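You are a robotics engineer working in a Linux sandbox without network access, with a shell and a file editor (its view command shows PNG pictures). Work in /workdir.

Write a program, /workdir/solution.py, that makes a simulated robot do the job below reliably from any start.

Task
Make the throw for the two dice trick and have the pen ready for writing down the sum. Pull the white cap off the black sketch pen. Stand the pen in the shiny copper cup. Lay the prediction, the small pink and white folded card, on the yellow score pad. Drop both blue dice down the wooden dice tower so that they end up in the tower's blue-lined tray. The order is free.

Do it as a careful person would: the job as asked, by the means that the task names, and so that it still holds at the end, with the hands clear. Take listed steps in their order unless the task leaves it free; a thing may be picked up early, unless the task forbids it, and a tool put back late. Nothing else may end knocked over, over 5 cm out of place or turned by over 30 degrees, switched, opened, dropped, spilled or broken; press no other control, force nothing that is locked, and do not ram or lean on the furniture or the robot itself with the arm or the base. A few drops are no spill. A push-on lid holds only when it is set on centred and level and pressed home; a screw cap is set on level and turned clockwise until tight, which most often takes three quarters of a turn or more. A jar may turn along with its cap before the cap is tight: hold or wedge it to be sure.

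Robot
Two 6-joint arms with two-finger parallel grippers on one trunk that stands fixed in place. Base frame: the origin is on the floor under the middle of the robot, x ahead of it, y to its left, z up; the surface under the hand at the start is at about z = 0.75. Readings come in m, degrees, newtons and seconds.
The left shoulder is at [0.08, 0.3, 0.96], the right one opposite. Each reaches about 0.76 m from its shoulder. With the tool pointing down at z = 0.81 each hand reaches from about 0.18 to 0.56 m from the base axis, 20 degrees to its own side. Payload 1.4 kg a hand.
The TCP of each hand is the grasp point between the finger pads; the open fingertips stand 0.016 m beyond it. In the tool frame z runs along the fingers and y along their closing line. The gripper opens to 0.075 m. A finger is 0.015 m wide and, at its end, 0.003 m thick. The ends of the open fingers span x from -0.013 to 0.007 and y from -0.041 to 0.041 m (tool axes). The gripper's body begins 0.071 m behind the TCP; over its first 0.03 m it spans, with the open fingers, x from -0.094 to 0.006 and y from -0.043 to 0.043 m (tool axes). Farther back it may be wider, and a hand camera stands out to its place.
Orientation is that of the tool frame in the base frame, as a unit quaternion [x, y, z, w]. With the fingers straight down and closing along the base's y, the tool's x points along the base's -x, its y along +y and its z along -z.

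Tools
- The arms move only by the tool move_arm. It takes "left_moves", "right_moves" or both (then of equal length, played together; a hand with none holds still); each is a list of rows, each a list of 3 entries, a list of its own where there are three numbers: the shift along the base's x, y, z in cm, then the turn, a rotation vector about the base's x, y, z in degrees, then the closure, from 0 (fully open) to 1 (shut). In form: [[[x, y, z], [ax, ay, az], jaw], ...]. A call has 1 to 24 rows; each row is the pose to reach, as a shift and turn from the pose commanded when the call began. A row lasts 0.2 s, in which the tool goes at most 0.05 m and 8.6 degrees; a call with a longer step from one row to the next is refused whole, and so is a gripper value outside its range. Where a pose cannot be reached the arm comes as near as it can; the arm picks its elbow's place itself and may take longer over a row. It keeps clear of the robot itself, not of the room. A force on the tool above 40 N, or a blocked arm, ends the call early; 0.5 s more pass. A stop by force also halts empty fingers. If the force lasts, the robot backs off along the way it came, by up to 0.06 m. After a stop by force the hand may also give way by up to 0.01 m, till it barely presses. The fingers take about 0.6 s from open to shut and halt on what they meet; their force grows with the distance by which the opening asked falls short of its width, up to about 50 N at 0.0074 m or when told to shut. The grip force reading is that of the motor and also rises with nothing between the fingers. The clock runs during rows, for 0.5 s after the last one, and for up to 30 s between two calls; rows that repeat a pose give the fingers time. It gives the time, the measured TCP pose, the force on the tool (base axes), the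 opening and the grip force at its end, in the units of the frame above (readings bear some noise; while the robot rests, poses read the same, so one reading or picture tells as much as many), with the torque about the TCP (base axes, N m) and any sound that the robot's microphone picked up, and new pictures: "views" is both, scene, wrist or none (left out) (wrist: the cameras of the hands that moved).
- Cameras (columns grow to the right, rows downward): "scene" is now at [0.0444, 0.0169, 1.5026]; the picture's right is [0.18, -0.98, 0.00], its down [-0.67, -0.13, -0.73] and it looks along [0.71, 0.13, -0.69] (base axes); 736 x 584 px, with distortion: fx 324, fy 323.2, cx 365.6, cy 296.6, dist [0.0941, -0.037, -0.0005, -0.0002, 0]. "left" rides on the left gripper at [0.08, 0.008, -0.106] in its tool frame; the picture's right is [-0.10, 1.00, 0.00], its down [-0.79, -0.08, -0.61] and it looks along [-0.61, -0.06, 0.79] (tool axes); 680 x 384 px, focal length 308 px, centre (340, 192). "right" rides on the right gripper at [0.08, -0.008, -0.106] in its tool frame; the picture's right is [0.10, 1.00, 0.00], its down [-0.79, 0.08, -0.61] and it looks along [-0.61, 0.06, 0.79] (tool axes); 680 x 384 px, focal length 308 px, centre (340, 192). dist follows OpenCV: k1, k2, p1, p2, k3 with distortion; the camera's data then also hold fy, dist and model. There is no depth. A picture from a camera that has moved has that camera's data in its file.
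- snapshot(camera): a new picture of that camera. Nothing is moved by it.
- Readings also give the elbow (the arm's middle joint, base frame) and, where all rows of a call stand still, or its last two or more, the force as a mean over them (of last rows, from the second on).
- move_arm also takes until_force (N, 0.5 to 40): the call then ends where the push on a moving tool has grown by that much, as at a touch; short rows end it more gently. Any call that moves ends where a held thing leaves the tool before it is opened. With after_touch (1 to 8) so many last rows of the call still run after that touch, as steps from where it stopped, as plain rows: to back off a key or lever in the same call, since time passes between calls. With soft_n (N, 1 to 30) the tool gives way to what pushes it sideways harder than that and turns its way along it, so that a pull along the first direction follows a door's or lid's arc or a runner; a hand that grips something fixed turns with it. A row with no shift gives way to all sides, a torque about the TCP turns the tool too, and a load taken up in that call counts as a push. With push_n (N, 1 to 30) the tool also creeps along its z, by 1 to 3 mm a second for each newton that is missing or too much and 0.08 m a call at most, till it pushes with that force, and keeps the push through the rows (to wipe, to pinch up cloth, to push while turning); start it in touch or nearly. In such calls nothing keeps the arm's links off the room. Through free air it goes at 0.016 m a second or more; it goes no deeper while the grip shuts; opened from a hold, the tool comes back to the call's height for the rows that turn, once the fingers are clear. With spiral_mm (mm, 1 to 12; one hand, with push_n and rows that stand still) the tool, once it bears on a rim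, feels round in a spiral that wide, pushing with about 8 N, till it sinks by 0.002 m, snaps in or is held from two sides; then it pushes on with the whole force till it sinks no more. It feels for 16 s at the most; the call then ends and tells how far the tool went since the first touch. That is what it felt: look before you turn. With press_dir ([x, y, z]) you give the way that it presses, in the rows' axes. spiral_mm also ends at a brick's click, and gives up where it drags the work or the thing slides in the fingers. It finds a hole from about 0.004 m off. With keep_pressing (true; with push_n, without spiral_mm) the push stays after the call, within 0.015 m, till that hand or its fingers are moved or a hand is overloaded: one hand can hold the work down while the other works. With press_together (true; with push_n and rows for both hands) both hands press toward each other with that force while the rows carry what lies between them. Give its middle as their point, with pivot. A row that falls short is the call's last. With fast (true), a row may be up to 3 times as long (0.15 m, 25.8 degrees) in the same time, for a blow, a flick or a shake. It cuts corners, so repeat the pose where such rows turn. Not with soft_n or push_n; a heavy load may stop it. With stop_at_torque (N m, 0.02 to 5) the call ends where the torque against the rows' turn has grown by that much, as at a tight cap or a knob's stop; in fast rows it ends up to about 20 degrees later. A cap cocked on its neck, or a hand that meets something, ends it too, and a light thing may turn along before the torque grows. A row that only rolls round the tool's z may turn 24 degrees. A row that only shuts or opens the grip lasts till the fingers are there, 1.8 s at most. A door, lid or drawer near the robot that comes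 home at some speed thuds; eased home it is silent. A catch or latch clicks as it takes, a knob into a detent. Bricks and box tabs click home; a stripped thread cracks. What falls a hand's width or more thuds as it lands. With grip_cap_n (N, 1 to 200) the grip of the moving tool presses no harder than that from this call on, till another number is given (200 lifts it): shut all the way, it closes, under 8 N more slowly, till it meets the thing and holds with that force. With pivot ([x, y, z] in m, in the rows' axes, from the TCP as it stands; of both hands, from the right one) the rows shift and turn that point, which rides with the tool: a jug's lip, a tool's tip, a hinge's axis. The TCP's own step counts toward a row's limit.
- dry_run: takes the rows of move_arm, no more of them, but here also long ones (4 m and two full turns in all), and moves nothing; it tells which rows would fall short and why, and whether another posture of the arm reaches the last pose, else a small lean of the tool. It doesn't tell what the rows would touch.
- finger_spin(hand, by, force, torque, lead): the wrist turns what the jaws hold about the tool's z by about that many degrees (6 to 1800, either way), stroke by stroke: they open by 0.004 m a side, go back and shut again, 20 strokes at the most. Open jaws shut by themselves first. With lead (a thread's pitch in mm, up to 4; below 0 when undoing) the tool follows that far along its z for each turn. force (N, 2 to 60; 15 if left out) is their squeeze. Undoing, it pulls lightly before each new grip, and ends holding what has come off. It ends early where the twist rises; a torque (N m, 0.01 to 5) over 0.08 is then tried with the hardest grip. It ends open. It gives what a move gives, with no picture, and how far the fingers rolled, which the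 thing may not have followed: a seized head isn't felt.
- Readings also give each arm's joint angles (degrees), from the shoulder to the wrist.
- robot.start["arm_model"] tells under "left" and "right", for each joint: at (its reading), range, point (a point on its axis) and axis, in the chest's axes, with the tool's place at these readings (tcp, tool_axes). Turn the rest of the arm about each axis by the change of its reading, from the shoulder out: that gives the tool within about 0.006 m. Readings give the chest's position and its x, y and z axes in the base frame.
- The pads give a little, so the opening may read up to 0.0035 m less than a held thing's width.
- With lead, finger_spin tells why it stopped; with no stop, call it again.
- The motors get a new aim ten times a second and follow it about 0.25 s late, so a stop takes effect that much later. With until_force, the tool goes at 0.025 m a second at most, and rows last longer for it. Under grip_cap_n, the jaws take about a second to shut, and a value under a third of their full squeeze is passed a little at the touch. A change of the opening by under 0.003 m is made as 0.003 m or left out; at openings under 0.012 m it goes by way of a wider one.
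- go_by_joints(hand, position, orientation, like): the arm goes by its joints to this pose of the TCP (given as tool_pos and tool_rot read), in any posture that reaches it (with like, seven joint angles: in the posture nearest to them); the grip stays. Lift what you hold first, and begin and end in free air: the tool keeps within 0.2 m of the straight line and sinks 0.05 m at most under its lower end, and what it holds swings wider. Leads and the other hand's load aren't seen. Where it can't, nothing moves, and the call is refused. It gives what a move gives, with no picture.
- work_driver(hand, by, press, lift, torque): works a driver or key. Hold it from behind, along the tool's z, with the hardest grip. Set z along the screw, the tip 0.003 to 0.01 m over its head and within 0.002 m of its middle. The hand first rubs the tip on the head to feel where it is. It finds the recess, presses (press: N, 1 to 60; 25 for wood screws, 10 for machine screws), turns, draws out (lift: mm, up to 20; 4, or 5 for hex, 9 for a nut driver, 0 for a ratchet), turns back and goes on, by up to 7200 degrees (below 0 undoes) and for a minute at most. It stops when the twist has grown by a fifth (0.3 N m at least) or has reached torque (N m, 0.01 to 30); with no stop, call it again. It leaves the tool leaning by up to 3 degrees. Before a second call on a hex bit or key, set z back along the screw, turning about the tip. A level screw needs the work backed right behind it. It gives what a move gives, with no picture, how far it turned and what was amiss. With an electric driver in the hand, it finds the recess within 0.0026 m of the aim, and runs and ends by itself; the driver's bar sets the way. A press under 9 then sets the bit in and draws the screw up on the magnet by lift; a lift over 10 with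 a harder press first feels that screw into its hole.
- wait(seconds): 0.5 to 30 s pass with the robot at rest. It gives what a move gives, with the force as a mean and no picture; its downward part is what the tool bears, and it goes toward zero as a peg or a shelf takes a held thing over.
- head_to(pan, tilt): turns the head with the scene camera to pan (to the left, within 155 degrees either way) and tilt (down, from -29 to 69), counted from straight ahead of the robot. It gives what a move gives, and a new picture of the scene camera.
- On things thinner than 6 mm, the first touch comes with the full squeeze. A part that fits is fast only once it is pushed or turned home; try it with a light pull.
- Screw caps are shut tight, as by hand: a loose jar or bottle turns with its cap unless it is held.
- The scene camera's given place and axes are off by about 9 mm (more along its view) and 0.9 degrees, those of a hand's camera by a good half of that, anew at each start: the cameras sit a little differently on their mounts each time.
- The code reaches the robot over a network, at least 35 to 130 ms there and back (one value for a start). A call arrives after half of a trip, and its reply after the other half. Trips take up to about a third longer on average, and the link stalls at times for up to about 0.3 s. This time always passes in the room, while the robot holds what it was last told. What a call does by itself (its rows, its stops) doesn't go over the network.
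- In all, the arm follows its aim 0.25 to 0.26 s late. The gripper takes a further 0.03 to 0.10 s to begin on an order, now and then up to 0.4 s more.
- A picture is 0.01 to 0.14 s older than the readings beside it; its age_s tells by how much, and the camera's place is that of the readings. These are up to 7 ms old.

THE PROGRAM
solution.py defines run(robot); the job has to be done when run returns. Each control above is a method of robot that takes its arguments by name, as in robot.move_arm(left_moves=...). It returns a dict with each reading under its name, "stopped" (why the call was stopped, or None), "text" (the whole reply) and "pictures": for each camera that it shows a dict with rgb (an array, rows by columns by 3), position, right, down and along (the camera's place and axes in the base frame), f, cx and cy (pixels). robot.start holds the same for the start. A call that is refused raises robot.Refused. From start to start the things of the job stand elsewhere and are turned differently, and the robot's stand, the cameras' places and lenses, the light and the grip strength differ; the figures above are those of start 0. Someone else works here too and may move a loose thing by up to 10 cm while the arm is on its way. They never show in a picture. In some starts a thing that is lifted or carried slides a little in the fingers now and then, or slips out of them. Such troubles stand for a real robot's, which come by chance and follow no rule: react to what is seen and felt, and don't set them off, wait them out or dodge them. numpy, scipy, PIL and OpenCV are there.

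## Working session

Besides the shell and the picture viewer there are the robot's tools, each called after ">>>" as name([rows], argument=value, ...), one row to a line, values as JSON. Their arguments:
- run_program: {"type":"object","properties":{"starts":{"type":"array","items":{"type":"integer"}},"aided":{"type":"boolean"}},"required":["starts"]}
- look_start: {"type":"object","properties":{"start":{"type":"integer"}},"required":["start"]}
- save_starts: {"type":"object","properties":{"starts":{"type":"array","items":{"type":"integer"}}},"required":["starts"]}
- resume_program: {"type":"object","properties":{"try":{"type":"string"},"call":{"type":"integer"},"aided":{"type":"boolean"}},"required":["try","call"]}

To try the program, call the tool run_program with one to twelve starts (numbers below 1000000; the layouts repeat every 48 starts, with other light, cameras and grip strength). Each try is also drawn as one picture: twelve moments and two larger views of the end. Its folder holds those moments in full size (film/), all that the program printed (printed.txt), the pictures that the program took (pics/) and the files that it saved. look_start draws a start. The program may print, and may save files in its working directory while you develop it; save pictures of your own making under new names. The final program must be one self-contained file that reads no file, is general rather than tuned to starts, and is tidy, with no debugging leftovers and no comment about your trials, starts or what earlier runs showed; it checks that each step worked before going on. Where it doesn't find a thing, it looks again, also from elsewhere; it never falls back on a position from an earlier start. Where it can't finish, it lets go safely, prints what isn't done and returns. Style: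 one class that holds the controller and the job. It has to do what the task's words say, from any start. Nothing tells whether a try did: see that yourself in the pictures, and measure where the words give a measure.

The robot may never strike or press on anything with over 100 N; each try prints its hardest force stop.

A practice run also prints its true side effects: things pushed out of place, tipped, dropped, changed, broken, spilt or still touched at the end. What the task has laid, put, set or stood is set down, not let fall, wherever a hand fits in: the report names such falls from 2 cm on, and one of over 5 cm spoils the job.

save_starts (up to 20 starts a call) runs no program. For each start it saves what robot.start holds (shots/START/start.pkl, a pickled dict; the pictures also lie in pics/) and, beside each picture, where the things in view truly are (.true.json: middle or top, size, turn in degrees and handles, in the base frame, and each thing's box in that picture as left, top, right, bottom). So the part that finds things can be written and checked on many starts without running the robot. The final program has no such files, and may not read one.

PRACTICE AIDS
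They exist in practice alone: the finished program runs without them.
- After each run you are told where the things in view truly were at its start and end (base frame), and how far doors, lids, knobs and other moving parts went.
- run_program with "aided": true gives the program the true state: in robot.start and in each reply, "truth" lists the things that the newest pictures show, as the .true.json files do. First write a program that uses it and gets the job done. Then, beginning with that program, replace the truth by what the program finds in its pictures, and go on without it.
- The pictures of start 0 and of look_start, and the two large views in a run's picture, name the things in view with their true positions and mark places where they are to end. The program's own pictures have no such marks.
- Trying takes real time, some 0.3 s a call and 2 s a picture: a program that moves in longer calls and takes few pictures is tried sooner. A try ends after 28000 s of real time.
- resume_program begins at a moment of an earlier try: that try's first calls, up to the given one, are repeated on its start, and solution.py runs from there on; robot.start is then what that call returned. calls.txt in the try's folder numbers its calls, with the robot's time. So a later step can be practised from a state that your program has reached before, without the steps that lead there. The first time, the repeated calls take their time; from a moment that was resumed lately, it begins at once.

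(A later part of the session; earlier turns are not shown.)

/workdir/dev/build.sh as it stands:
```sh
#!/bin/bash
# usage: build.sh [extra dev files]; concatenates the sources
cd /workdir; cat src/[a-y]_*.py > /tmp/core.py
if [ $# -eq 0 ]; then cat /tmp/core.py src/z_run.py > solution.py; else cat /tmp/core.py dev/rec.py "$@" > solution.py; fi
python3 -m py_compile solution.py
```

```bash
cd /workdir; cat src/e_core.py src/f_motion.py
```

```text
class DiceTrick:
    """Controls the robot and does the job."""

    def __init__(self, robot):
        self.robot = robot
        self.reading = robot.start
        self.random = np.random.default_rng(0)
        self.errors = np.zeros(len(ERROR_SIZE))
        self.certainty = np.diag(1 / ERROR_SIZE)
        self.play = {hand: np.zeros(6) for hand in HANDS}
        self.aim = {hand: self.read_joints(hand) for hand in HANDS}
        self.closure = {hand: 0.0 for hand in HANDS}
        self.given_mount = {hand: self.read_mount(hand) for hand in HANDS}
        self.given_head = self.backdrop = self.table = None
        self.table_top = self.work_area = self.within_reach = self.room = self.clutter = None
        self.places, self.held = {}, {}
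        self.doubts = []
        self.capped, self.tower_trail = True, []
        self.delivered = Counter()
        self.parts = {"both dice down the tower, into its tray": (self.dice_are_thrown, self.throw_die),
                      "the tower in its place": (self.tower_is_home, self.put_tower_back),
                      "the card on the pad": (self.card_is_laid, self.lay_card),
                      "the cap off the pen and the pen in the cup": (self.pen_is_stood, self.stand_pen)}
        self.part, self.done = None, {}
        self.setbacks, self.past_setbacks = 0, Counter()

    # ------------------------------------------------------------------------ calibration

    def read_joints(self, hand):
        return np.delete(np.array(self.reading[hand + "_joint angles"], float), 2)

    def read_mount(self, hand):
        picture = self.reading["pictures"][hand]
        axes = Rotation.from_quat(self.reading[hand + "_tool_rot"]).as_matrix()
        return ((np.array(picture["position"]) - self.reading[hand + "_tool_pos"]) @ axes,
                np.array([picture["right"], picture["down"], picture["along"]]) @ axes)

    def opening(self, hand):
        return self.reading[hand + "_width"]

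    def holds(self, hand):
        return self.opening(hand) > 0.002

    def offsets(self, hand, joints):
        return joint_errors(self.errors[ERROR_PART[hand]], gravity_torques(hand, joints)) + self.play[hand]

    def joints(self, hand):
        read = self.read_joints(hand)
        return read + self.offsets(hand, read)

    def pose(self, hand):
        return forward(hand, self.joints(hand))

    def mount(self, hand):
        """Place and axes of a hand's camera in the tool frame."""
        errors, (at, axes) = self.errors[ERROR_PART[hand]], self.given_mount[hand]
        return at + errors[15:] @ axes, axes @ rot_vector(errors[12:15]).T

    def camera(self, name):
        """Place and axes of a camera in the base frame."""
        if name == "scene":
            errors, (at, axes) = self.errors[ERROR_PART[name]], self.given_head
            return {"at": at + errors[3:] @ axes, "axes": axes @ rot_vector(errors[:3]).T}
        (position, tool), (at, axes) = self.pose(name), self.mount(name)
        return {"at": position + tool @ at, "axes": axes @ tool.T}

    def refine(self, hand, misfit):
        """Fits the errors, and the present play of one arm, to a measurement and to all earlier ones.

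        Returns the square root of the errors' information matrix with the measurement in it.
        """
        before, sizes = self.errors.copy(), np.r_[JOINT_PLAY, ERROR_SIZE]

        def residuals(values):
            self.play[hand], self.errors = np.split(values * sizes, [6])
            play = np.sign(values[:6]) * np.sqrt(4 * np.log1p(values[:6] ** 2 / 4))
            return np.r_[play, self.certainty @ (self.errors - before), misfit()]

        fit = least_squares(residuals, np.r_[np.zeros(6), before] / sizes, method="lm", xtol=1e-4, ftol=1e-4)
        residuals(fit.x)
        return np.linalg.qr(fit.jac / sizes, mode="r")[6:, 6:]

    def calibrate_mount(self, hand, views):
        """Measures the camera's place on the hand from pictures of the open fingers."""
        given, axes = self.given_mount[hand][0], self.mount(hand)[1]
        shift, quality = camera_shift(views, (given, axes))
        if quality > 0.45:
            seen, noise = axes @ (given + shift), [0.0004, 0.0004, 0.0015]
            self.certainty = self.refine(hand, lambda: (self.mount(hand)[1] @ self.mount(hand)[0] - seen) / noise)

    def register(self, hand, view):
        """Refines the calibration by laying a hand's picture of the table over the head's."""
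        before = self.errors.copy()
        for reach, tolerance in ((32, 4.0), (6, 1.2)):
            view.update(self.camera(hand))
            self.backdrop.update(self.camera("scene"))
            matches = match_patches(table_pattern(view, 0.42), table_pattern(self.backdrop), reach)
            seen, known = agreeing_matches(*matches, tolerance)
            self.errors = before
            if not len(seen):
                continue
            lines = {hand: (seen - view["at"]) @ view["axes"].T,
                     "scene": (known - self.backdrop["at"]) @ self.backdrop["axes"].T}
            noise = np.sqrt(len(seen) / 10) * (0.0007 + 0.004 * np.linalg.norm(seen - view["at"], axis=1))[:, None]

            def misfit():
                ends = [onto_level(camera["at"], lines[name] @ camera["axes"], TABLE)
                        for name in lines for camera in [self.camera(name)]]
                return ((ends[0] - ends[1])[:, :2] / noise).ravel()

            certainty = self.refine(hand, misfit)
        if len(seen) and length(np.r_[self.certainty @ (self.errors - before), self.play[hand] / JOINT_PLAY]) < 7:
            self.certainty = certainty
        else:
            self.errors, self.play[hand] = before, np.zeros(6)
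        view.update(self.camera(hand))

    def prepare(self):
        """Clears the head's sight of the table and calibrates the cameras and arms against one another."""
        for hand in HANDS:
            self.drive(hand, [solve(hand, np.array([0.27, 0.3 * SIDE[hand], 0.93]), tool_axes(0)), PARKED])
        self.reading = self.robot.head_to(pan=0, tilt=55)
        self.backdrop = make_view(self.reading["pictures"]["scene"], 2)
        self.given_head = self.backdrop["at"], self.backdrop["axes"]
        self.table = table_points(self.backdrop)
        parked, self.reading = self.reading, self.robot.start
        views = {hand: [self.hand_view(hand)] for hand in HANDS}
        self.reading = parked
        self.survey()
        for hand in HANDS:
            for point in ((0.45, 0.0), (0.65, 0.12 * SIDE[hand])):
                if self.go_to_see(hand, lying(point, 0)[0]):
                    views[hand].append(self.look(hand))
            self.calibrate_mount(hand, views[hand])
        self.backdrop.update(self.camera("scene"))
        self.table = table_points(self.backdrop)

    # ------------------------------------------------------------------------ seeing

    def mask_robot(self, view, own=None):
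        """Leaves only that part of a view valid which shows the table, or things in front of it."""
        view["valid"] = paint(np.zeros_like(view["valid"]), view, [self.table], 1)
        for hand in HANDS:
            fingers = [placed(self.pose(hand), solid) for solid in finger_solids(self.opening(hand))]
            paint(view["valid"], view, fingers + ([] if hand == own else arm_solids(hand, self.joints(hand))), 0, 5)
        return view

    def hand_view(self, hand, calibrate=True):
        """The latest picture of a hand's camera, with its true pose."""
        view = self.mask_robot({**make_view(self.reading["pictures"][hand]), **self.camera(hand)}, hand)
        if calibrate:
            self.register(hand, view)
        return self.mask_robot(view, hand)

    def look(self, hand, calibrate=True):
        self.send(hand, [self.aim[hand]] * 2, views="wrist")
        return self.hand_view(hand, calibrate)

    def look_ahead(self):
        picture = self.robot.snapshot(camera="scene")["pictures"]["scene"]
        return self.mask_robot({**make_view(picture, 2), **self.camera("scene")})

    def in_hand(self, hand):
        return chain(self.pose(hand), undo(self.held[hand][1]))

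    def without_others(self, name, views):
        """The views with every other known thing blanked out; the pad only where it could be mistaken for this one."""
        things = {**self.places, **{held[0]: self.in_hand(hand) for hand, held in self.held.items()}}
        spared = (name, "pad") if kind_of(name).shade in ("blue", "pale", "copper", "wood") else (name,)
        solids = [solid for other, place in things.items() if other not in spared for solid in body_of(other, place)]
        return [{**view, "valid": paint(view["valid"].copy(), view, solids, 0, 5)} for view in views]

    def note(self, name, place):
        """Keeps a thing's place; what the head saw there is no unknown clutter."""
        self.places[name] = place
        self.backdrop.update(self.camera("scene"))
        shadow = paint(np.zeros_like(self.backdrop["valid"]), self.backdrop, body_of(name, place), 1, 16)
        self.clutter &= to_map(self.backdrop, shadow) == 0

    def locate(self, name, views, turns=(0,)):
        """Finds a thing in views, near its last place and `turns` from it if it has one; tells whether it did."""
        views, last = self.without_others(name, views), self.places.get(name)
        region = self.table_top if name in DICE else self.work_area if name in TARGETS else self.within_reach
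        if last is None:
            fits = find(name, views, region, 4)
        else:
            middle = middle_of(name, last)
            nearby = find(name, views, region & (map_range(middle) < 0.15), 2)
            fits = [(quality - 0.1, place) for quality, place in nearby]
            fits.append(fit_place(name, views, middle, heading_of(last[1][:, 0]) + np.array(turns)))
        fits = [(quality - 0.08 * sum(kind is kind_of(name) and length(point - middle_of(name, place)) < 0.03
                                      for kind, point in self.doubts), place) for quality, place in fits]
        quality, place = max(fits, key=first, default=(0, None))
        if quality <= kind_of(name).least:
            return False
        if self.is_on_pad(name, place):
            place = fit_place(name, views, middle_of(name, place), [heading_of(place[1][:, 0])], TABLE + PAD_HEIGHT)[1]
        if last is not None and len(turns) == 1 and kind_of(name).shade == "thin":
            place = without_slide(name, place, last)
        self.note(name, place)
        return True

    def is_on_pad(self, name, place):
        if name in ("tower", "pad") or "pad" not in self.places:
            return False
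        return bool((np.abs(placed(undo(self.places["pad"]), middle_of(name, place))[:2]) < PAD.max(axis=0)[:2]).all())

    def touching(self, name, place):
        """What the hand may come close to when it takes a thing."""
        return [name, "pad"] if self.is_on_pad(name, place) else [name]

    def survey(self):
        """Finds all things afresh with the arms out of the way; what the head can't see keeps its place."""
        for hand in HANDS:
            self.park(hand)
        view, known, self.places = self.look_ahead(), self.places, {}
        bare, seen = to_map(view, bare_table(view)) > 0.5, to_map(view, view["valid"]) > 0.5
        taken = cv2.morphologyEx(np.uint8(seen & ~bare), cv2.MORPH_OPEN, np.ones((3, 3))) > 0
        self.room = map_distance(taken | ~seen)
        self.table_top = map_distance(~seen) > 0.012
        self.work_area = (map_distance(~seen) > 0.02) & (map_range(np.array([0.35, 0.0])) < 0.57)
        self.within_reach = self.work_area & (np.minimum(*(map_range(arm_base(hand)) for hand in HANDS)) < 0.72)
        self.clutter = cv2.morphologyEx(cv2.morphologyEx(np.uint8(taken), cv2.MORPH_CLOSE, np.ones((9, 9))),
                                        cv2.MORPH_OPEN, np.ones((7, 7))) > 0
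        for name in (*TARGETS, *DICE, *(["pen"] if self.capped else ["cap", "barrel"]), "card"):
            if not self.locate(name, [view]) and name in known:
                is_double = name in DICE and any(length(known[name][0] - at) < 0.03 for at, _ in self.places.values())
                if not is_double and share_seen(name, known[name], self.without_others(name, [view])) < 0.6:
                    self.note(name, known[name])
        return view

    def go_to_see(self, hand, *points):
        """Brings a hand's camera to where it has the clearest sight of some points, if there is such a place."""
        middle, options = np.mean(points, axis=0), []
        solids = [solid for solid in self.obstacles() if solid_distance(solid, middle[None])[0] > 0]
        for swing, tilt, roll, distance in product(range(-75, 76, 25), (-15, 0, 15, 30, 42), range(-90, 91, 45),
                                                   (0.26, 0.32, 0.4, 0.5)):
            heading = bearing_from(hand, middle) + swing
            axes = tool_axes(heading, tilt, roll)
            camera = middle - distance * axes @ SIGHT
            position = camera - axes @ self.mount(hand)[0]
            is_high = position[2] > TABLE + CUP_HEIGHT + 0.03 and camera[2] - middle[2] > 0.45 * distance
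            if is_high and solve(hand, position, axes) is not None:
                glare = max(np.sin(np.radians(heading)), 0) * (tilt + 25) / 30
                cost = 8 * distance + abs(tilt) / 30 + abs(swing) / 90 + glare + 2 * (roll != 0)
                options.append((cost + 10 * share_hidden(points, camera, solids), (position, axes)))
        pose = self.easiest(hand, options, self.clearance_test(hand, spare=0.02), 0.0)[1]
        if pose is not None:
            self.travel(hand, pose)
        return pose is not None

    def is_faint(self, name, views, sharpness, least):
        """Tells whether a thing's place is well in sight and yet doesn't look like it."""
        place, views = self.places[name], self.without_others(name, views)
        return share_seen(name, place, views) > 0.5 and likeness(name, place, views, sharpness) < least

    def glance(self, hand, name, calibrate=True):
        """Looks at a thing with a hand and the head, and renews the place of any other that has been moved."""
        views = [self.look(hand, calibrate), self.look_ahead()]
        for other in list(self.places):
            if other != name and self.is_faint(other, views, sharpness=2, least=0.3):
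                self.locate(other, views)
        return views

    def watch(self, hand, name, calibrate=True):
        """Renews the place of a thing that a hand is going for; raises where it is plainly gone."""
        views = self.glance(hand, name, calibrate)
        if not self.locate(name, views) and self.is_faint(name, views, sharpness=0, least=0.18):
            self.doubt(name)

    def doubt(self, name):
        self.doubts.append((kind_of(name), middle_of(name, self.places.pop(name))))
        raise RuntimeError(f"the {name} is not where it was seen")

    def has_stayed(self, hand, name):
        """A last look from close by: tells whether a thing is still where the hand is going for it."""
        before = self.places[name]
        self.watch(hand, name, calibrate=False)
        after = self.places[name]
        shift = length(middle_of(name, after) - middle_of(name, before))
        turn = abs(wrap(heading_of(after[1][:, 0]) - heading_of(before[1][:, 0]), 180))
        if shift > (0.02 if name == "tower" else 0.015) or (turn > 25 and name in ("card", "pen", "barrel")):
            return False
        self.places[name] = before
        return True

    def search(self, *names):
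        """Looks with the hands' cameras for things that the head doesn't find."""
        for spot in [point for _, point in self.doubts[-1:]] + SEARCH_SPOTS:
            missing, hand = [name for name in names if name not in self.places], hands_by_range(spot)[0]
            if missing and self.go_to_see(hand, spot):
                view = self.look(hand)
                for name in missing:
                    self.locate(name, [view])

    def need(self, *names):
        self.search(*names)
        for name in names:
            if name not in self.places:
                self.setbacks += MOST_SETBACKS // 2
                raise RuntimeError(f"the {name} is nowhere to be seen")

    # ------------------------------------------------------------------------ motion

    def obstacles(self, without=()):
        solids = [solid for name, place in self.places.items() if name not in without for solid in bounds(name, place)]
        if "cup" in self.places and self.delivered["cup"] and "left" not in self.held:
            solids.append((placed(self.places["cup"], 0.1 * UP), np.eye(3), 0.02 * UP, 0.055))
        return solids

    def clearance_test(self, hand, opening=None, load=None, without=(), low=False, partner=False, spare=0.0):
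        """A function of the joint angles that tells how far the arm and its load are from everything else.

        With `low` the fingertips and the load may touch the table; `spare` is taken off the distance. With `partner`
        the other arm counts too, and as nearer than it is where it comes close.
        """
        if load is None:
            load = load_spheres(*self.held[hand]) if hand in self.held else NO_LOAD
        on_hand = np.vstack([hand_spheres(self.opening(hand) if opening is None else opening, self.mount(hand)), load])
        allowed = 0.03 * low * ((np.hypot(on_hand[:, 0], on_hand[:, 2]) < 0.016) | (on_hand[:, 3] < 0.0015))
        solids, clutter = self.obstacles(without) + TRUNK, map_distance(self.clutter)
        other = OTHER[hand]
        beside = arm_spheres(other, self.joints(other), hand_spheres(self.opening(other), self.mount(other)))

        def clearance(joints):
            spheres = arm_spheres(hand, joints, on_hand)
            centres, heights = spheres[:, :3], spheres[:, 2] - TABLE
            gaps = [solid_distance(solid, centres) - MARGIN for solid in solids]
            gaps.append(np.hypot(clutter[map_cells(centres)], np.maximum(heights - CLUTTER_HEIGHT, 0)))
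            gaps.append(heights + np.pad(allowed, (0, len(spheres) - len(allowed))))
            apart = (cdist(centres, beside[:, :3]) - beside[:, 3] - spheres[:, 3:]).min() if partner else np.inf
            return min((np.min(gaps, axis=0) - spheres[:, 3]).min(), apart, 2 * apart - WIDE_BERTH) - spare

        return clearance

    def easiest(self, hand, options, clearance, rise=HOVER):
        """Of (cost, pose) options, the one that the hand takes most easily from above, with its cost."""
        best = np.inf, None
        varied = [(cost + self.random.uniform(0, 0.4 * self.setbacks), pose) for cost, pose in options]
        for cost, pose in sorted(varied, key=first):
            if cost < best[0]:
                best = min(best, (cost + hardship(hand, pose, clearance, rise), pose), key=first)
        return best

    def route(self, hand, goal, growth):
        """Joint waypoints from here to a goal that keep clear of everything, or None.

        Near its ends the route may be as tight as they are; from there the gap has to widen at a rate of `growth`.
        """
        start, clearance = self.joints(hand), self.clearance_test(hand, partner=True)
        ends = [(forward(hand, joints), clearance(joints)) for joints in (start, goal)]

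        def is_free(joints):
            position = forward(hand, joints)[0]
            need = min(gap - 0.003 + growth * length(position - pose[0]) for pose, gap in ends)
            return clearance(joints) > min(need, WIDE_BERTH)

        nodes = [start, goal]
        for ((position, axes), _), rise, back in product(ends, (0.005, 0.04, 0.1), (0.0, 0.05, 0.12, 0.2)):
            nodes.append(solve(hand, position + rise * UP - back * axes[:, 2], axes))
        for extra in (0, 40, 150):
            for _ in range(extra):
                bearing, out, height, tilt, roll = self.random.uniform([-80, 0.2, 0.9, 0, -90],
                                                                       [50, 0.55, 1.15, 80, 90])
                bearing *= -SIDE[hand]
                position = np.r_[(arm_base(hand) + out * rot_z(bearing)[:, 0])[:2], height]
                nodes.append(solve(hand, position, tool_axes(bearing, tilt, roll * (1 - tilt / 90))))
            nodes = nodes[:2] + [joints for joints in nodes[2:] if joints is not None and is_free(joints)]
            costs, checked = cdist(nodes * JOINT_SWEEP, nodes * JOINT_SWEEP) + 0.02, set()
            while np.isfinite((search := dijkstra(costs, indices=1, return_predecessors=True))[0][0]):
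                order = [0]
                while order[-1] != 1:
                    order.append(search[1][order[-1]])
                for i, j in zip(order, order[1:]):
                    if (i, j) not in checked:
                        steps = np.linspace(nodes[i], nodes[j], int(costs[i, j] / 0.012) + 2)[1:-1]
                        if not all(map(is_free, self.random.permutation(steps))):
                            costs[i, j] = costs[j, i] = 0
                            break
                        checked.add((i, j))
                else:
                    return [nodes[i] for i in order[1:]]
        return None

    def send(self, hand, aims, **options):
        """One call of the robot, with a row for each set of joint aims; returns why it ended early, if it did."""
        position, axes = forward(hand, self.aim[hand])
        rows = [[(100 * (to - position)).tolist(), turn_between(axes, turned).tolist(), self.closure[hand]]
                for to, turned in (forward(hand, aim) for aim in aims)]
        self.reading = self.robot.move_arm(**{hand + "_moves": rows}, **options)
        stopped = self.reading["stopped"] or ("out of reach" if "out of reach" in self.reading["text"] else None)
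        self.aim[hand] = self.read_joints(hand) if stopped else aims[-1]
        return stopped

    def anchor(self, hand):
        """Commands the pose that a hand is in: a call that ended early leaves the commanded pose in doubt."""
        joints, reading = self.read_joints(hand), self.reading
        with suppress(self.robot.Refused):
            self.reading = self.robot.go_by_joints(hand=hand, position=reading[hand + "_tool_pos"],
                                                   orientation=reading[hand + "_tool_rot"],
                                                   like=reading[hand + "_joint angles"])
            self.aim[hand] = joints

    def drive(self, hand, waypoints, pace=1.0, **options):
        """Follows true joint waypoints, with a lead against friction; returns why it was stopped, if it was."""
        path, aims, way = [self.read_joints(hand)], [self.aim[hand]], np.zeros(6)
        for joints in waypoints:
            joints = joints - self.offsets(hand, joints)
            count = int(np.abs(joints - path[-1]).max() / 1.5) + 1
            moving = np.abs(joints - path[-1]) > 0.04
            way = np.where(moving, np.sign(joints - path[-1]), way)
            lead = np.where(moving, way * JOINT_FRICTION, aims[-1] - path[-1])
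            path += list(np.linspace(path[-1], joints, count + 1)[1:])
            aims += [joints + lead for joints in path[-count:]]
        poses = [forward(hand, aim) for aim in aims]
        efforts = np.cumsum([0] + [max(length(b[0] - a[0]) / 0.04, length(turn_between(a[1], b[1])) / 7.5,
                                       np.abs(step).max() / 7.0, 1e-6) / pace
                                   for a, b, step in zip(poses, poses[1:], np.diff(aims, axis=0))])
        left = np.r_[0, 0.02, 0.1, 0.35, np.arange(0.9, efforts[-1])]
        stations = efforts[-1] - left[left < efforts[-1]][::-1]
        rows = np.stack([np.interp(stations, efforts, column) for column in np.transpose(aims)], axis=1)
        for part in np.array_split(rows, (len(rows) + 23) // 24):
            if stopped := self.send(hand, part, **options):
                return stopped
        return None

    def follow(self, hand, waypoints, pace=1.0):
        if stopped := self.drive(hand, waypoints, pace):
            raise RuntimeError(f"the {hand} arm was stopped: {stopped}")

    def glide(self, hand, pose, pace=0.5, settle=False):
        """Moves the TCP straight to a pose; with `settle`, corrects what friction leaves of the way."""
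        start = self.pose(hand)
        waypoints = [inverse(hand, *step) for step in between(start, pose, int(length(pose[0] - start[0]) / 0.015) + 1)]
        if any(joints is None for joints in waypoints):
            raise RuntimeError(f"the {hand} arm can't reach")
        self.follow(hand, waypoints, pace)
        for _ in range(2 * settle):
            if length(self.pose(hand)[0] - pose[0]) > 0.0018:
                self.follow(hand, waypoints[-1:], pace)

    def cross(self, hand, goal):
        """Goes to joint angles by a free route."""
        waypoints = self.route(hand, goal, 0.25) or self.route(hand, goal, 0.05)
        if waypoints is None:
            raise RuntimeError(f"the {hand} arm finds no free way")
        self.play[hand] = np.zeros(6)
        self.follow(hand, waypoints)

    def park(self, hand):
        if np.abs(self.joints(hand) - PARKED).max() > 8:
            self.cross(hand, PARKED)

    def travel(self, hand, pose):
        """Goes to a pose of the TCP; the other arm makes room unless it holds something."""
        other = OTHER[hand]
        if other not in self.held:
            self.park(other)
        goal = solve(hand, *pose)
        if goal is None:
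            raise RuntimeError(f"the {hand} arm can't reach")
        self.cross(hand, goal)

    def grip(self, hand, opening):
        """Opens or shuts the fingers and returns the opening that they reach."""
        self.closure[hand] = float(np.clip(1 - opening / FULL_OPENING, 0, 1))
        self.send(hand, [self.aim[hand]] * 2)
        return self.opening(hand)
```

```bash
cd /workdir; sed -n 1,320p src/g_skills.py
```

```text
    # ------------------------------------------------------------------------ picking and placing

    def plan_pick(self, name, place, grasps, onward, hands=HANDS):
        """The hand and grasp that take a thing most easily and suit what follows, or None."""
        options, without, spare = [], self.touching(name, place), -min(0.002 * self.setbacks, MARGIN)
        for hand in hands:
            clearance = self.clearance_test(hand, opening_for(name), NO_LOAD, without, low=True, spare=spare)
            options += [(cost + self.random.uniform(0, 0.4 * self.setbacks) +
                         hardship(hand, chain(place, grasp), clearance, HOVER), hand, grasp) for cost, grasp in grasps]
        lowest, plan = np.inf, None
        for cost, hand, grasp in sorted(options, key=first):
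            if cost < lowest and (total := cost + onward(hand, grasp)[0]) < lowest:
                lowest, plan = total, (hand, grasp)
        return plan

    def inspect(self, name):
        """Takes a close look at a thing and returns the views; the hand's alone decides where the two disagree."""
        point, turns = middle_of(name, self.places[name]), range(0, kind_of(name).period, 90)
        for hand in hands_by_range(point):
            if self.go_to_see(hand, point):
                views = self.glance(hand, name)
                if not (self.locate(name, views, turns) or self.locate(name, views[:1], turns)):
                    self.doubt(name)
                return views
        return []

    def confirm(self, target, points, view, test):
        """Tells whether a test holds for the head's view or, failing that, for a close look at points of a target."""
        if target not in self.places:
            return False
        if test(view):
            return True
        points = placed(self.places[target], np.array(points))
        for hand in hands_by_range(points.mean(axis=0)):
            self.grip(hand, FULL_OPENING)
            if self.go_to_see(hand, *points):
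                view = self.look(hand)
                self.locate(target, [view])
                if test(view):
                    return True
        return False

    def close_on(self, hand, name, pose):
        """Comes down the last bit onto a pose, shuts the fingers and checks what they hold."""
        self.glide(hand, pose, 0.25)
        least, most = HELD_WIDTHS[name.split()[-1]]
        if not least <= self.grip(hand, 0.0) <= most:
            self.grip(hand, opening_for(name))
            self.glide(hand, raised(pose, HOVER))
            raise RuntimeError(f"the {hand} hand missed the {name}")

    def take(self, name, grasps, hand, grasp):
        """Grips a thing by a planned grasp, or by one close to it that suits what the hand sees; returns its pose."""
        planned = chain(self.places[name], grasp)
        self.grip(hand, opening_for(name))
        self.travel(hand, raised(planned, HOVER))
        self.watch(hand, name)
        place = self.places[name]
        poses = [(cost, chain(place, other)) for cost, other in grasps if abs(other[1][2, 2] - grasp[1][2, 2]) < 0.01]
        options = [(cost + turn / 15, pose) for cost, pose in poses
                   if (turn := length(turn_between(planned[1], pose[1]))) < 25 and length(pose[0] - planned[0]) < 0.025]
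        clearance = self.clearance_test(hand, without=self.touching(name, place), low=True, spare=-MARGIN)
        pose = self.easiest(hand, options, clearance, 0.03)[1]
        if pose is None:
            raise RuntimeError(f"the {name} has been moved")
        self.glide(hand, raised(pose, 0.04))
        self.glide(hand, raised(pose, 0.015), settle=True)
        if not self.has_stayed(hand, name):
            raise RuntimeError(f"the {name} has been moved")
        self.close_on(hand, name, pose)
        self.held[hand] = name, chain(undo(self.places.pop(name)), pose)
        return pose

    def pick_up(self, name, grasps, hand, grasp):
        self.glide(hand, raised(self.take(name, grasps, hand, grasp), HOVER))

    def check_hold(self, hand):
        """The name of what a hand holds; raises where it has slipped out."""
        if not self.holds(hand):
            raise RuntimeError(f"the {self.held[hand][0]} has slipped out of the {hand} hand")
        return self.held[hand][0]

    def plan_put(self, hand, name, grasp, places, without=()):
        """Of (cost, place) options for a held thing, the easiest: its cost and the pose of the TCP."""
        clearance = self.clearance_test(hand, opening_for(name), load_spheres(name, grasp), [name, *without], low=True,
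                                        partner=OTHER[hand] in self.held)
        return self.easiest(hand, [(cost, chain(place, grasp)) for cost, place in places], clearance)

    def let_go(self, hand, pose, rise=HOVER, opening=None):
        """Lets go of the held thing and backs off upward from a pose."""
        name = self.held[hand][0]
        self.places[name] = self.in_hand(hand)
        del self.held[hand]
        self.grip(hand, opening or opening_for(name))
        self.glide(hand, raised(pose, rise))

    def release(self, hand, pose, rise=HOVER, opening=None):
        """Lowers the held thing till the TCP has a pose and lets go of it there."""
        self.glide(hand, pose, 0.25)
        self.check_hold(hand)
        self.let_go(hand, pose, rise, opening)

    def free_places(self, name, near, headings):
        """Costs and places on the bare table for a thing, the nearer to a point the cheaper."""
        size = radius_of(name)
        spots = map_points(np.argwhere((self.room > size + 0.025)[::12, ::12]) * 12)
        spots = sorted(spots, key=lambda spot: length(spot[:2] - near[:2]))[:60]
        return [(12 * length(spot[:2] - near[:2]) + ramp(self.room[map_cells(spot)][0], size + 0.07, size),
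                 lying(spot - rot_z(heading) @ kind_of(name).mark.mean(axis=0), heading))
                for spot in spots for heading in headings]

    def set_down(self, hand, places):
        """Sets the held thing down at the easiest of (cost, place) options, as low as the hand can get."""
        name, grasp = self.held[hand]
        poses = (self.plan_put(hand, name, grasp, [(cost, raised(place, rise)) for cost, place in places])[1]
                 for rise in (0.001, 0.004, 0.01, 0.018))
        pose = next((pose for pose in poses if pose is not None), None)
        if pose is None:
            raise RuntimeError(f"the {hand} hand finds no room for the {name}")
        self.travel(hand, raised(pose, HOVER))
        self.look(hand)
        self.glide(hand, raised(pose, 0.015), settle=True)
        self.release(hand, pose)
        self.room = np.minimum(self.room, map_range(middle_of(name, self.places[name])) - radius_of(name))

    def shift(self, name, grasps, headings, is_handy):
        """Moves a thing to a free place from where the job can be done with it."""
        places = []
        for cost, place in sorted(self.free_places(name, np.array([0.4, 0.0]), headings), key=first)[:150]:
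            if len(places) < 12 and is_handy(place):
                places.append((cost, place))
        plan = self.plan_pick(name, self.places[name], grasps,
                              lambda hand, grasp: self.plan_put(hand, name, grasp, places))
        if plan is not None:
            self.pick_up(name, grasps, *plan)
            self.set_down(plan[0], places)
        return plan is not None

    def bring_to(self, hand, target, plan, rise=HOVER):
        """Carries the held thing over a target, which a look from there confirms; returns the pose to release it."""
        for _ in range(4):
            pose, before = plan()[1], middle_of(target, self.places[target])
            if pose is None:
                break
            self.travel(hand, raised(pose, rise))
            self.watch(hand, target)
            moved = middle_of(target, self.places[target]) - before
            if length(moved) < 0.015:
                pose = pose[0] + moved, pose[1]
                self.glide(hand, raised(pose, rise), settle=True)
                self.glide(hand, raised(pose, 0.012), settle=True)
                if self.has_stayed(hand, target):
                    return pose
                self.glide(hand, raised(pose, rise))
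                raise RuntimeError(f"the {target} has moved")
        raise RuntimeError(f"the {hand} hand can't get to the {target}")

    # ------------------------------------------------------------------------ the tower

    def plan_slide(self, place):
        return self.plan_pick("tower", self.places["tower"], RIM_GRASPS,
                              lambda hand, grasp: self.plan_put(hand, "tower", grasp, [(0.0, place)]))

    def slide_tower(self, place, is_way_back=False):
        """Takes the tower by its rim and slides it to a place, with most of its weight off the table."""
        if (plan := self.plan_slide(place)) is None:
            raise RuntimeError("no hand can slide the tower")
        hand, grasp = plan
        start, goal = self.take("tower", RIM_GRASPS, hand, grasp), chain(place, grasp)
        if not is_way_back:
            self.tower_trail.append(self.in_hand(hand))
        try:
            for pose in (raised(start, SKIM), raised(goal, SKIM), goal):
                self.glide(hand, pose, 0.25)
        finally:
            self.let_go(hand, self.pose(hand))
        self.watch(hand, "tower")
        shift, turn = chain(undo(place), self.places["tower"])
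        if length(shift[:2]) > 0.025 or abs(heading_of(turn[:, 0])) > 15:
            raise RuntimeError("the tower hasn't come along")

    def risk_of_loss(self, tower):
        """Grows with the share of stray dice that no hand could fetch, and as the guarding hand has to stretch."""
        posts, strays = placed(tower, np.array([BAFFLE_END, OVER_TRAY])), placed(tower, STRAYS)
        shaft = posts[0], np.eye(3), SHAFT_HEIGHT * UP, 1.5 * SHAFT_HALF
        fetched = [any(range_from(hand, stray) < 0.72 and not share_hidden([stray], arm_base(hand), [shaft])
                       for hand in HANDS) for stray in strays[self.table_top[map_cells(strays)]]]
        stretch = min(max(range_from(hand, post) for hand in HANDS) for post in posts)
        return (1.1 - sum(fetched) / len(strays)) * (1 + 1.5 * ramp(stretch, 0.72, 0.79))

    def can_fetch(self, name):
        return (self.plan_pick(name, self.places[name], DIE_GRASPS, lambda *_: (0.0, None)) is not None or
                any(self.plan_rake(hand, name, STROKES[0])[1] is not None for hand in HANDS))

    def suits_tower(self, place):
        """Tells whether the tower can be slid to a place, and the dice can still be fetched with it there."""
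        now = self.places["tower"]
        way = np.vstack([placed(step, FOOTPRINT) for step in between(now, place, 3)])
        gaps = [solid_distance(solid, way) for solid in self.obstacles(["tower"])]
        gaps.append(map_distance(self.clutter | ~self.table_top)[map_cells(way)])
        if np.min(gaps) < 0.025 or self.plan_slide(place) is None:
            return False
        self.places["tower"] = place
        suits = all(self.can_fetch(name) for name in DICE if name in self.places)
        self.places["tower"] = now
        return suits

    def place_for_tower(self, limit, least_way=0.0, farthest=np.inf):
        """The place for the tower with the least risk and effort, if that is under a limit; else None."""
        now, options = self.places["tower"], []
        for x, y, turn in product(np.linspace(-0.21, 0.06, 10), np.linspace(-0.15, 0.15, 11), range(-45, 46, 15)):
            place, effort = (now[0] + [x, y, 0], rot_z(turn) @ now[1]), 0.6 * np.hypot(x, y) + abs(turn) / 800
            if effort < limit and np.hypot(x, y) >= least_way and place[0][0] < farthest:
                options.append((effort + self.risk_of_loss(place), place))
        return next((place for cost, place in sorted(options, key=first)[:150]
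                     if cost < limit and self.suits_tower(place)), None)

    def better_place(self, name):
        """Where to slide the tower if it may hide or bar a die, or to make the throw much safer; else None."""
        now = self.places["tower"]
        if self.setbacks >= MOST_SETBACKS // 2 or len(self.tower_trail) >= MOST_SLIDES:
            return None
        if name not in self.places:
            return self.place_for_tower(np.inf, farthest=now[0][0] - 0.07)
        if not self.can_fetch(name):
            return self.place_for_tower(np.inf, least_way=0.07)
        return self.place_for_tower(self.risk_of_loss(now) - 0.4)

    def put_tower_back(self):
        """Takes back the tower's last slide."""
        self.need("tower")
        self.slide_tower(self.tower_trail[-1], is_way_back=True)
        self.tower_trail.pop()

    def tower_is_home(self, _):
        return not self.tower_trail

    # ------------------------------------------------------------------------ the dice

    def plan_drop(self, hand):
        """The die is let go close over the top baffle's end or, at the limit of reach, a little nearer the arm."""
        tower, options = self.places["tower"], []
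        middle = placed(tower, np.array([0.0, SHAFT_MIDDLE, BAFFLE_END[2]]))
        bearing = bearing_from(hand, middle)
        spots = ((0, placed(tower, BAFFLE_END)), (4, middle - 0.015 * rot_z(bearing)[:, 0]))
        for (cost, spot), fall, swing, tilt in product(spots, FALLS, range(-40, 41, 10), range(20, 91, 5)):
            axes = tool_axes(bearing + swing, tilt)
            cost += 250 * (fall - FALLS[0]) + abs(swing) / 40 + abs(tilt - 40) / 40
            options.append((cost, (spot + fall * UP - axes @ PINCH, axes)))
        return self.easiest(hand, options, self.clearance_test(hand, DROP_OPENING, NO_LOAD, spare=0.003))

    def plan_guard(self, hand, partner=False):
        """Where a hand, on its side, best covers the tray's far end, so that a lively die doesn't jump out."""
        if self.setbacks >= MOST_SETBACKS // 2:
            return np.inf, None
        options = []
        for shift in product(np.linspace(-0.045, 0.045, 7), np.linspace(-0.075, 0.03, 8), (-0.009, 0.0, 0.005)):
            point = placed(self.places["tower"], OVER_TRAY + shift)
            for swing, roll in product(range(-45, 46, 15), (90, -90)):
                axes = tool_axes(bearing_from(hand, point) + swing, 75, roll)
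                cost = 100 * np.hypot(1.5 * shift[0], shift[1]) + 150 * shift[2] + abs(swing) / 60
                options.append((cost, (point - axes @ PALM, axes)))
        clearance = self.clearance_test(hand, DROP_OPENING, NO_LOAD, partner=partner, spare=-0.001)
        return self.easiest(hand, options, clearance, 0.04)

    def plan_rake(self, hand, name, stroke):
        top = placed(self.places[name], DIE * UP)
        clearance = self.clearance_test(hand, 0.0, without=[name], low=True)
        options = []
        for swing, tilt, roll in product(range(-50, 51, 10), range(47, 75, 3), (90, -90)):
            heading = bearing_from(hand, top) + swing
            axes = tool_axes(heading, tilt, roll)
            pose = top + rot_z(heading) @ RAKE_TIP - axes @ FINGERTIP.mean(axis=0), axes
            cost = tilt / 30 + abs(swing) / 20 + hardship(hand, drawn_back(pose, stroke), clearance, 0.04)
            options.append((cost, pose))
        return self.easiest(hand, options, clearance, 0.03)

    def rake(self, name):
        """Draws a die that is out of reach nearer, with the shut fingers on its top."""
        top = placed(self.places[name], DIE * UP)
        plans = [(cost - 50 * stroke, pose, hand, stroke) for hand, stroke in product(HANDS, STROKES)
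                 for cost, pose in [self.plan_rake(hand, name, stroke)]]
        _, pose, hand, stroke = min(plans, key=first)
        if pose is None:
            raise RuntimeError(f"no hand reaches the {name}")
        self.grip(hand, 0.0)
        self.travel(hand, raised(pose, 0.03))
        self.watch(hand, name)
        moved = placed(self.places[name], DIE * UP) - top
        if length(moved) > 0.015:
            raise RuntimeError(f"the {name} has been moved")
        start = pose[0] + moved, pose[1]
        end = drawn_back(start, stroke)
        self.glide(hand, raised(start, 0.018), settle=True)
        for station in (start, end, raised(end, 0.04)):
            self.glide(hand, station, 0.25)

    def drop_die(self, hand):
        """Lets the held die fall down the tower, while the other hand guards the tray if it reaches there."""
        pose, other = self.bring_to(hand, "tower", lambda: self.plan_drop(hand)), OTHER[hand]
        self.glide(hand, pose, 0.25)
        name = self.check_hold(hand)
        self.delivered["tower"] += 1
        guard = self.plan_guard(other, partner=True)[1]
        if guard is not None:
            self.grip(other, DROP_OPENING)
            self.travel(other, raised(guard, 0.03))
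            self.glide(other, guard, settle=True)
        self.release(hand, pose, opening=DROP_OPENING)
        del self.places[name]
        if guard is not None:
            self.glide(other, raised(guard, 0.04))

    def throw_die(self):
        self.need("tower")
        name = min(DICE, key=lambda name: self.places[name][0][0] if name in self.places else np.inf)
        self.search(name)
        if place := self.better_place(name):
            return self.slide_tower(place)
```

```bash
cd /workdir; sed -n 321,620p src/g_skills.py; cat src/z_run.py
```

```text
        self.need(name)
        self.inspect(name)
        costs = {hand: self.plan_drop(hand)[0] + 2 * min(self.plan_guard(OTHER[hand])[0], UNGUARDED) for hand in HANDS}
        for hands in ([hand for hand in HANDS if costs[hand] < min(costs.values()) + 6], HANDS):

            def plan(place):
                return self.plan_pick(name, place, DIE_GRASPS, lambda hand, _: (costs[hand], None), hands)

            if (found := plan(self.places[name])) is not None:
                self.pick_up(name, DIE_GRASPS, *found)
                return self.drop_die(found[0])
            if self.shift(name, DIE_GRASPS, range(0, 360, 30), plan):
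                return
        self.rake(name)

    def dice_in_tray(self, view):
        """The middles of the patches of pips that a view shows in the tray, and their area in faces of a die."""
        up_to_ramp = np.vstack([LINING, LINING + [0.0, 0.02, 0.0]])
        tray = paint(np.zeros_like(view["valid"]), view, [placed(self.places["tower"], up_to_ramp)], 1, 6)
        spotted = colour(view, "spotted") * (colour(view, "blue") > 0.5) * view["valid"] * tray
        patches = np.uint8(to_map(view, spotted, TABLE + TRAY_FLOOR + DIE / 2) > 0.5)
        _, _, stats, cells = cv2.connectedComponentsWithStats(patches)
        middles = map_points(cells[1:, ::-1])
        steepness = (view["at"][2] - TABLE) / np.linalg.norm(view["at"] - middles, axis=1)
        areas = stats[1:, cv2.CC_STAT_AREA] * (MAP_CELL / DIE) ** 2 * steepness
        return middles[areas > 0.2], areas.sum()

    def dice_are_thrown(self, view):
        """Pips prove two dice where they cover more than one could, or lie well apart, in one view or in several."""
        seen = []

        def shows_both(view):
            points, area = self.dice_in_tray(view)
            seen.extend(points)
            return area > 2.35 or any(length(one - other) > 2 * DIE for one in points for other in seen)

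        if self.delivered["tower"] < len(DICE) or any(name in self.places for name in DICE):
            return False
        return self.done.get(self.part) or self.confirm("tower", TRAY_SPOTS, view, shows_both)

    # ------------------------------------------------------------------------ the card

    def plan_laying(self, hand, grasp):
        pad = self.places["pad"][0]
        inward = rot_z(bearing_from(hand, pad))[:, 0]
        level = TABLE + PAD_HEIGHT + 0.002
        places = [(80 * short, lying(pad - short * inward, heading, level))
                  for short in (0.0, 0.01, 0.02) for heading in range(0, 360, 15)]
        return self.plan_put(hand, "card", grasp, places, ["pad"])

    def lay_card(self):
        self.need("pad", "card")
        self.inspect("card")

        def plan(place):
            return self.plan_pick("card", place, CARD_GRASPS, self.plan_laying)

        if (found := plan(self.places["card"])) is None:
            if not self.shift("card", CARD_GRASPS, range(0, 360, 45), plan):
                raise RuntimeError("no hand can take the card")
            return
        hand = found[0]
        self.pick_up("card", CARD_GRASPS, *found)
        self.release(hand, self.bring_to(hand, "pad", lambda: self.plan_laying(hand, self.held[hand][1])))
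        self.delivered["pad"] += 1

    def share_covered(self, view):
        """The share of the pad's middle that doesn't have the yellow of its paper."""
        middle = placed(self.places["pad"], block(np.array(PAD_HALF) - 0.014, PAD_HEIGHT, PAD_HEIGHT))
        middle = paint(np.zeros_like(view["valid"]), view, [middle], 1) * view["valid"] > 0
        if middle.sum() < 100:
            return 0.0
        yellow, light = (view["warm"] - view["red"])[middle], view["light"][middle]
        return float(((yellow < np.median(yellow) - 0.1) | ((yellow < 0.1) & (light < 0.88 * np.median(light)))).mean())

    def card_is_laid(self, view):
        return (self.delivered["pad"] > 0 and
                self.confirm("pad", [PAD_HEIGHT * UP], view, lambda view: self.share_covered(view) > 0.08))

    # ------------------------------------------------------------------------ the pen

    def plan_meeting(self, name, grasp):
        """Where the right hand best holds the pen out to the left one: the cost and the pose of its TCP."""
        clearance = self.clearance_test("left", opening_for(name), NO_LOAD, [name])
        pulled = CAP_GRASP[0] + [PULLS[0], 0, 0], CAP_GRASP[1]
        options = []
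        for x, y, height, heading in product((0.33, 0.37, 0.41), (-0.08, -0.03), (0.05, 0.085, 0.12), (90, 70, 110)):
            place = lying((x, y), heading, TABLE + height)
            cost = 20 * height + abs(heading - 90) / 40 + 10 * abs(x - 0.37)
            cost += ramp(self.room[map_cells(place[0])][0], 0.08, 0)
            cost += sum(hardship("left", chain(place, other), clearance, 0.04) for other in (pulled, TIP_GRASP))
            options.append((cost, chain(place, grasp)))
        clearance = self.clearance_test("right", 0.01, load_spheres(name, grasp), [name])
        return self.easiest("right", options, clearance, 0.04)

    def come_over(self, name, grasp):
        """Brings the left hand over a part of the pen that the right one holds out; returns its view from there."""
        self.grip("left", opening_for(name))
        self.travel("left", raised(chain(self.in_hand("right"), grasp), 0.04))
        view = self.look("left")
        self.check_hold("right")
        return view

    def refit_held(self, view):
        """Renews, by its cap in a view, how the pen lies in the right hand; returns by how much it has tipped."""
        place = self.in_hand("right")

        def varied(tip, aside):
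            return chain(place, (BUTT - rot_y(tip) @ BUTT + [0, aside, 0], rot_y(tip)))

        def fit(values):
            return likeness("cap", chain(varied(*values), CAP_SEAT), [view])

        rough = max(product(range(-15, 31, 3), np.linspace(-0.012, 0.012, 9)), key=fit)
        quality, values = climb(fit, rough, (1.5, 0.0015), 3)
        if quality < KINDS["cap"].least:
            return 0.0
        self.held["right"] = "pen", chain(undo(varied(*values)), self.pose("right"))
        return abs(values[0])

    def hold_out(self):
        """The right hand holds the pen out level; while it wears its cap, the left one comes over that and checks."""
        for _ in range(4):
            pose = self.plan_meeting(*self.held["right"])[1]
            if pose is None:
                break
            self.travel("right", pose)
            self.look("right")
            if not self.capped or self.refit_held(self.come_over("cap", CAP_GRASP)) < 4:
                return
        raise RuntimeError("the right hand can't hold the pen out")

    def take_from_right(self, name, grasp):
        """The left hand grips the part of the pen that it has come over."""
        pose = chain(self.in_hand("right"), grasp)
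        self.glide("left", raised(pose, 0.015), settle=True)
        self.close_on("left", name, pose)
        return pose

    def pull_cap(self, home):
        """The left hand pulls the cap off the pen in the right one and sets it down near a point."""
        position, axes = self.take_from_right("cap", CAP_GRASP)
        along = self.in_hand("right")[1][:, 0]

        def are_apart():
            return (self.pose("left")[0] - chain(self.in_hand("right"), CAP_GRASP)[0]) @ along > CAP_LENGTH + 0.01

        self.capped = False
        self.held = {"left": ("cap", chain(undo(CAP_SEAT), CAP_GRASP)), "right": ("barrel", self.held["right"][1])}
        for pull in PULLS:
            if all(map(self.holds, HANDS)) and not are_apart():
                with suppress(RuntimeError):
                    self.glide("left", (position + pull * along, axes), 0.2)
        if not self.holds("right"):
            self.held["left"] = "pen", CAP_GRASP
        elif not are_apart():
            del self.held["left"]
        if not (all(map(self.holds, HANDS)) and are_apart()):
            raise RuntimeError("the cap hasn't come off in the hand")
        self.set_down("left", self.free_places("cap", home, range(0, 360, 20)))

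    def find_pen(self):
        """Takes a close look at the pen, sees whether it wears its cap and returns its name."""
        name = "pen" if self.capped else "barrel"
        self.need("cup", name)
        views = self.inspect(name)
        if views and not self.capped:
            place = self.places[name]
            place = fit_place("pen", views, middle_of(name, place), heading_of(place[1][:, 0]) + np.array([0, 180]))[1]
            if likeness("cap", chain(place, CAP_SEAT), views) > 0.4:
                self.capped, name = True, "pen"
                self.places = {other: self.places[other] for other in self.places if other not in ("barrel", "cap")}
                self.note(name, place)
        return name

    def plan_standing(self, grasp):
        floor = placed(self.places["cup"], (CUP_FLOOR + 0.008) * UP)
        options = [(abs(lean) / 10, chain((floor - CAP_RADIUS * axes[:, 2], axes), grasp))
                   for heading, lean in product(range(0, 360, 20), (0, 8, -8))
                   for axes in [rot_z(heading) @ rot_y(lean - 90)]]
        return self.easiest("left", options, self.clearance_test("left", 0.02, NO_LOAD), CUP_HEIGHT + 0.015)

    def stand_pen(self):
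        name = self.find_pen()
        home = placed(self.places[name], CAP_ON.mean(axis=0))

        def plan(place):
            return self.plan_pick(name, place, BUTT_GRASPS, lambda *_: (0.0, None), ["right"])

        if (found := plan(self.places[name])) is None:
            if not self.shift(name, PEN_GRASPS, (90, 60), plan):
                raise RuntimeError("no hand can take the pen")
            return
        self.pick_up(name, BUTT_GRASPS, *found)
        self.hold_out()
        if self.capped:
            self.pull_cap(home)
        self.come_over("barrel", TIP_GRASP)
        self.take_from_right("barrel", TIP_GRASP)
        self.held = {"left": ("barrel", TIP_GRASP)}
        self.grip("right", opening_for("barrel"))
        position, axes = self.pose("right")
        self.glide("right", (position - 0.07 * self.in_hand("left")[1][:, 0] + 0.04 * UP, axes))
        rise = CUP_HEIGHT + 0.015
        self.release("left", self.bring_to("left", "cup", lambda: self.plan_standing(TIP_GRASP), rise), rise)
        del self.places["barrel"]
        self.delivered["cup"] += 1

    def standing_likeness(self, view):
        """How well a line, greyer than the copper or darker than the table, fits a pen that stands in the cup."""
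        cup = self.places["cup"]
        rim = project(view, placed(cup, ring(CUP_RIM, CUP_HEIGHT))).astype(np.int32)
        valid = cv2.polylines(view["valid"].copy(), [rim], True, 0, 8)
        weights = np.dstack([valid, paint(0.5 * valid, view, body_of("cup", cup), 0, 3)])
        image = np.dstack([view["red"], np.log(view["light"])])

        def fit(heading, out, lean):
            along = (rot_z(heading) @ rot_y(lean))[:, 2]
            at_rim = placed(cup, CUP_HEIGHT * UP) + out * rot_z(heading)[:, 0]
            across = np.cross(along, at_rim - view["at"]) / length(at_rim - view["at"])
            if length(across) < 0.4:
                return 0.0
            line = at_rim + np.outer(np.linspace(-0.05, 0.035, 24), along)
            aside = 2.2 * PEN_RADIUS * across / length(across)
            middle, *sides = (sample(image, project(view, points)) for points in (line, line + aside, line - aside))
            depth = (np.minimum(*sides) - middle) * sample(weights, project(view, line))
            return float(ramp(depth.max(axis=1), 0.1, 0.25).mean())

        stances = [(0.002, 0), (0.006, 0), (0.012, 0)] + [(CUP_RIM - PEN_RADIUS, lean) for lean in (14, 24, 34)]
        rough = sorted(product(range(0, 360, 6), stances), key=lambda option: -fit(option[0], *option[1]))
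        return max(climb(lambda stance: fit(*stance), (heading, *stance), (3, 0.002, 3), 2)[0]
                   for heading, stance in rough[:3])

    def pen_is_stood(self, view):
        return (self.delivered["cup"] > 0 and
                self.confirm("cup", [CUP_HEIGHT * UP], view, lambda view: self.standing_likeness(view) > 0.5))

    # ------------------------------------------------------------------------ the job

    def clear_up(self):
        """Frees the hands from wherever a step was broken off, and sets down what they hold."""
        self.reading = self.robot.wait(seconds=1.0)
        self.held = {hand: held for hand, held in self.held.items() if self.holds(hand)}
        for hand in HANDS:
            if hand not in self.held and self.closure[hand] > 0.9:
                self.grip(hand, 0.04)
            pose = self.pose(hand)
            if pose[0][2] < TABLE + HOVER + 0.02 and solve(hand, *raised(pose, 0.04)) is not None:
                self.glide(hand, raised(pose, 0.04))
            self.anchor(hand)
        for hand, (name, _) in list(self.held.items()):
            self.set_down(hand, self.free_places(name, np.array([0.42, 0.05 * SIDE[hand]]), range(0, 360, 30)))

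    def attempt(self, action):
        """Tells whether an action ran to its end; where it didn't, says why."""
        try:
            action()
        except Exception as trouble:
            print("Setback:", trouble)
            self.setbacks += 1
            return False
        return True

    def recover(self):
        if not any(self.attempt(self.clear_up) for _ in range(3)):
            for hand in list(self.held):
                del self.held[hand]
                self.grip(hand, FULL_OPENING)

    def advance(self):
        """Checks in turn the parts of the job that aren't given up, and works on the first open one."""
        view = self.survey()
        for part, (is_done, step) in self.parts.items():
            self.part, self.setbacks = part, self.past_setbacks[part]
            if self.setbacks < MOST_SETBACKS:
                self.done[part] = is_done(view)
                if not self.done[part]:
                    return step()
        self.part = None

    def run(self):
        if not self.attempt(self.prepare):
            self.recover()
        for _ in range(MOST_STEPS):
            if not self.attempt(self.advance):
                self.recover()
            elif self.part is None:
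                break
            self.past_setbacks[self.part] = self.setbacks
        for hand in HANDS:
            self.attempt(lambda: self.park(hand))
        for part in self.parts:
            print("Done:" if self.done.get(part) else "NOT done:", part)


def run(robot):
    DiceTrick(robot).run()
```

```bash
cd /workdir; dev/build.sh; awk 'length>120' solution.py | wc -l; wc -l solution.py; grep -n "print\|open(\|truth\|pickle\|import " solution.py; cp solution.py /tmp/solution_tidy2.py; rm -rf /tmp/src_bak9; cp -r src /tmp/src_bak9; python3 -m pyflakes solution.py 2>&1 | head; df -h /workdir | tail -1
```

```text
0
1866 solution.py
10:from collections import Counter, namedtuple
11:from contextlib import suppress
12:from itertools import product
14:import cv2
15:import numpy as np
16:from scipy.optimize import least_squares
17:from scipy.sparse.csgraph import dijkstra
18:from scipy.spatial.distance import cdist
19:from scipy.spatial.transform import Rotation
1828:            print("Setback:", trouble)
1862:            print("Done:" if self.done.get(part) else "NOT done:", part)
python3.13: No module named pyflakes
/dev/vda        252G   21G   61G  26% /
```

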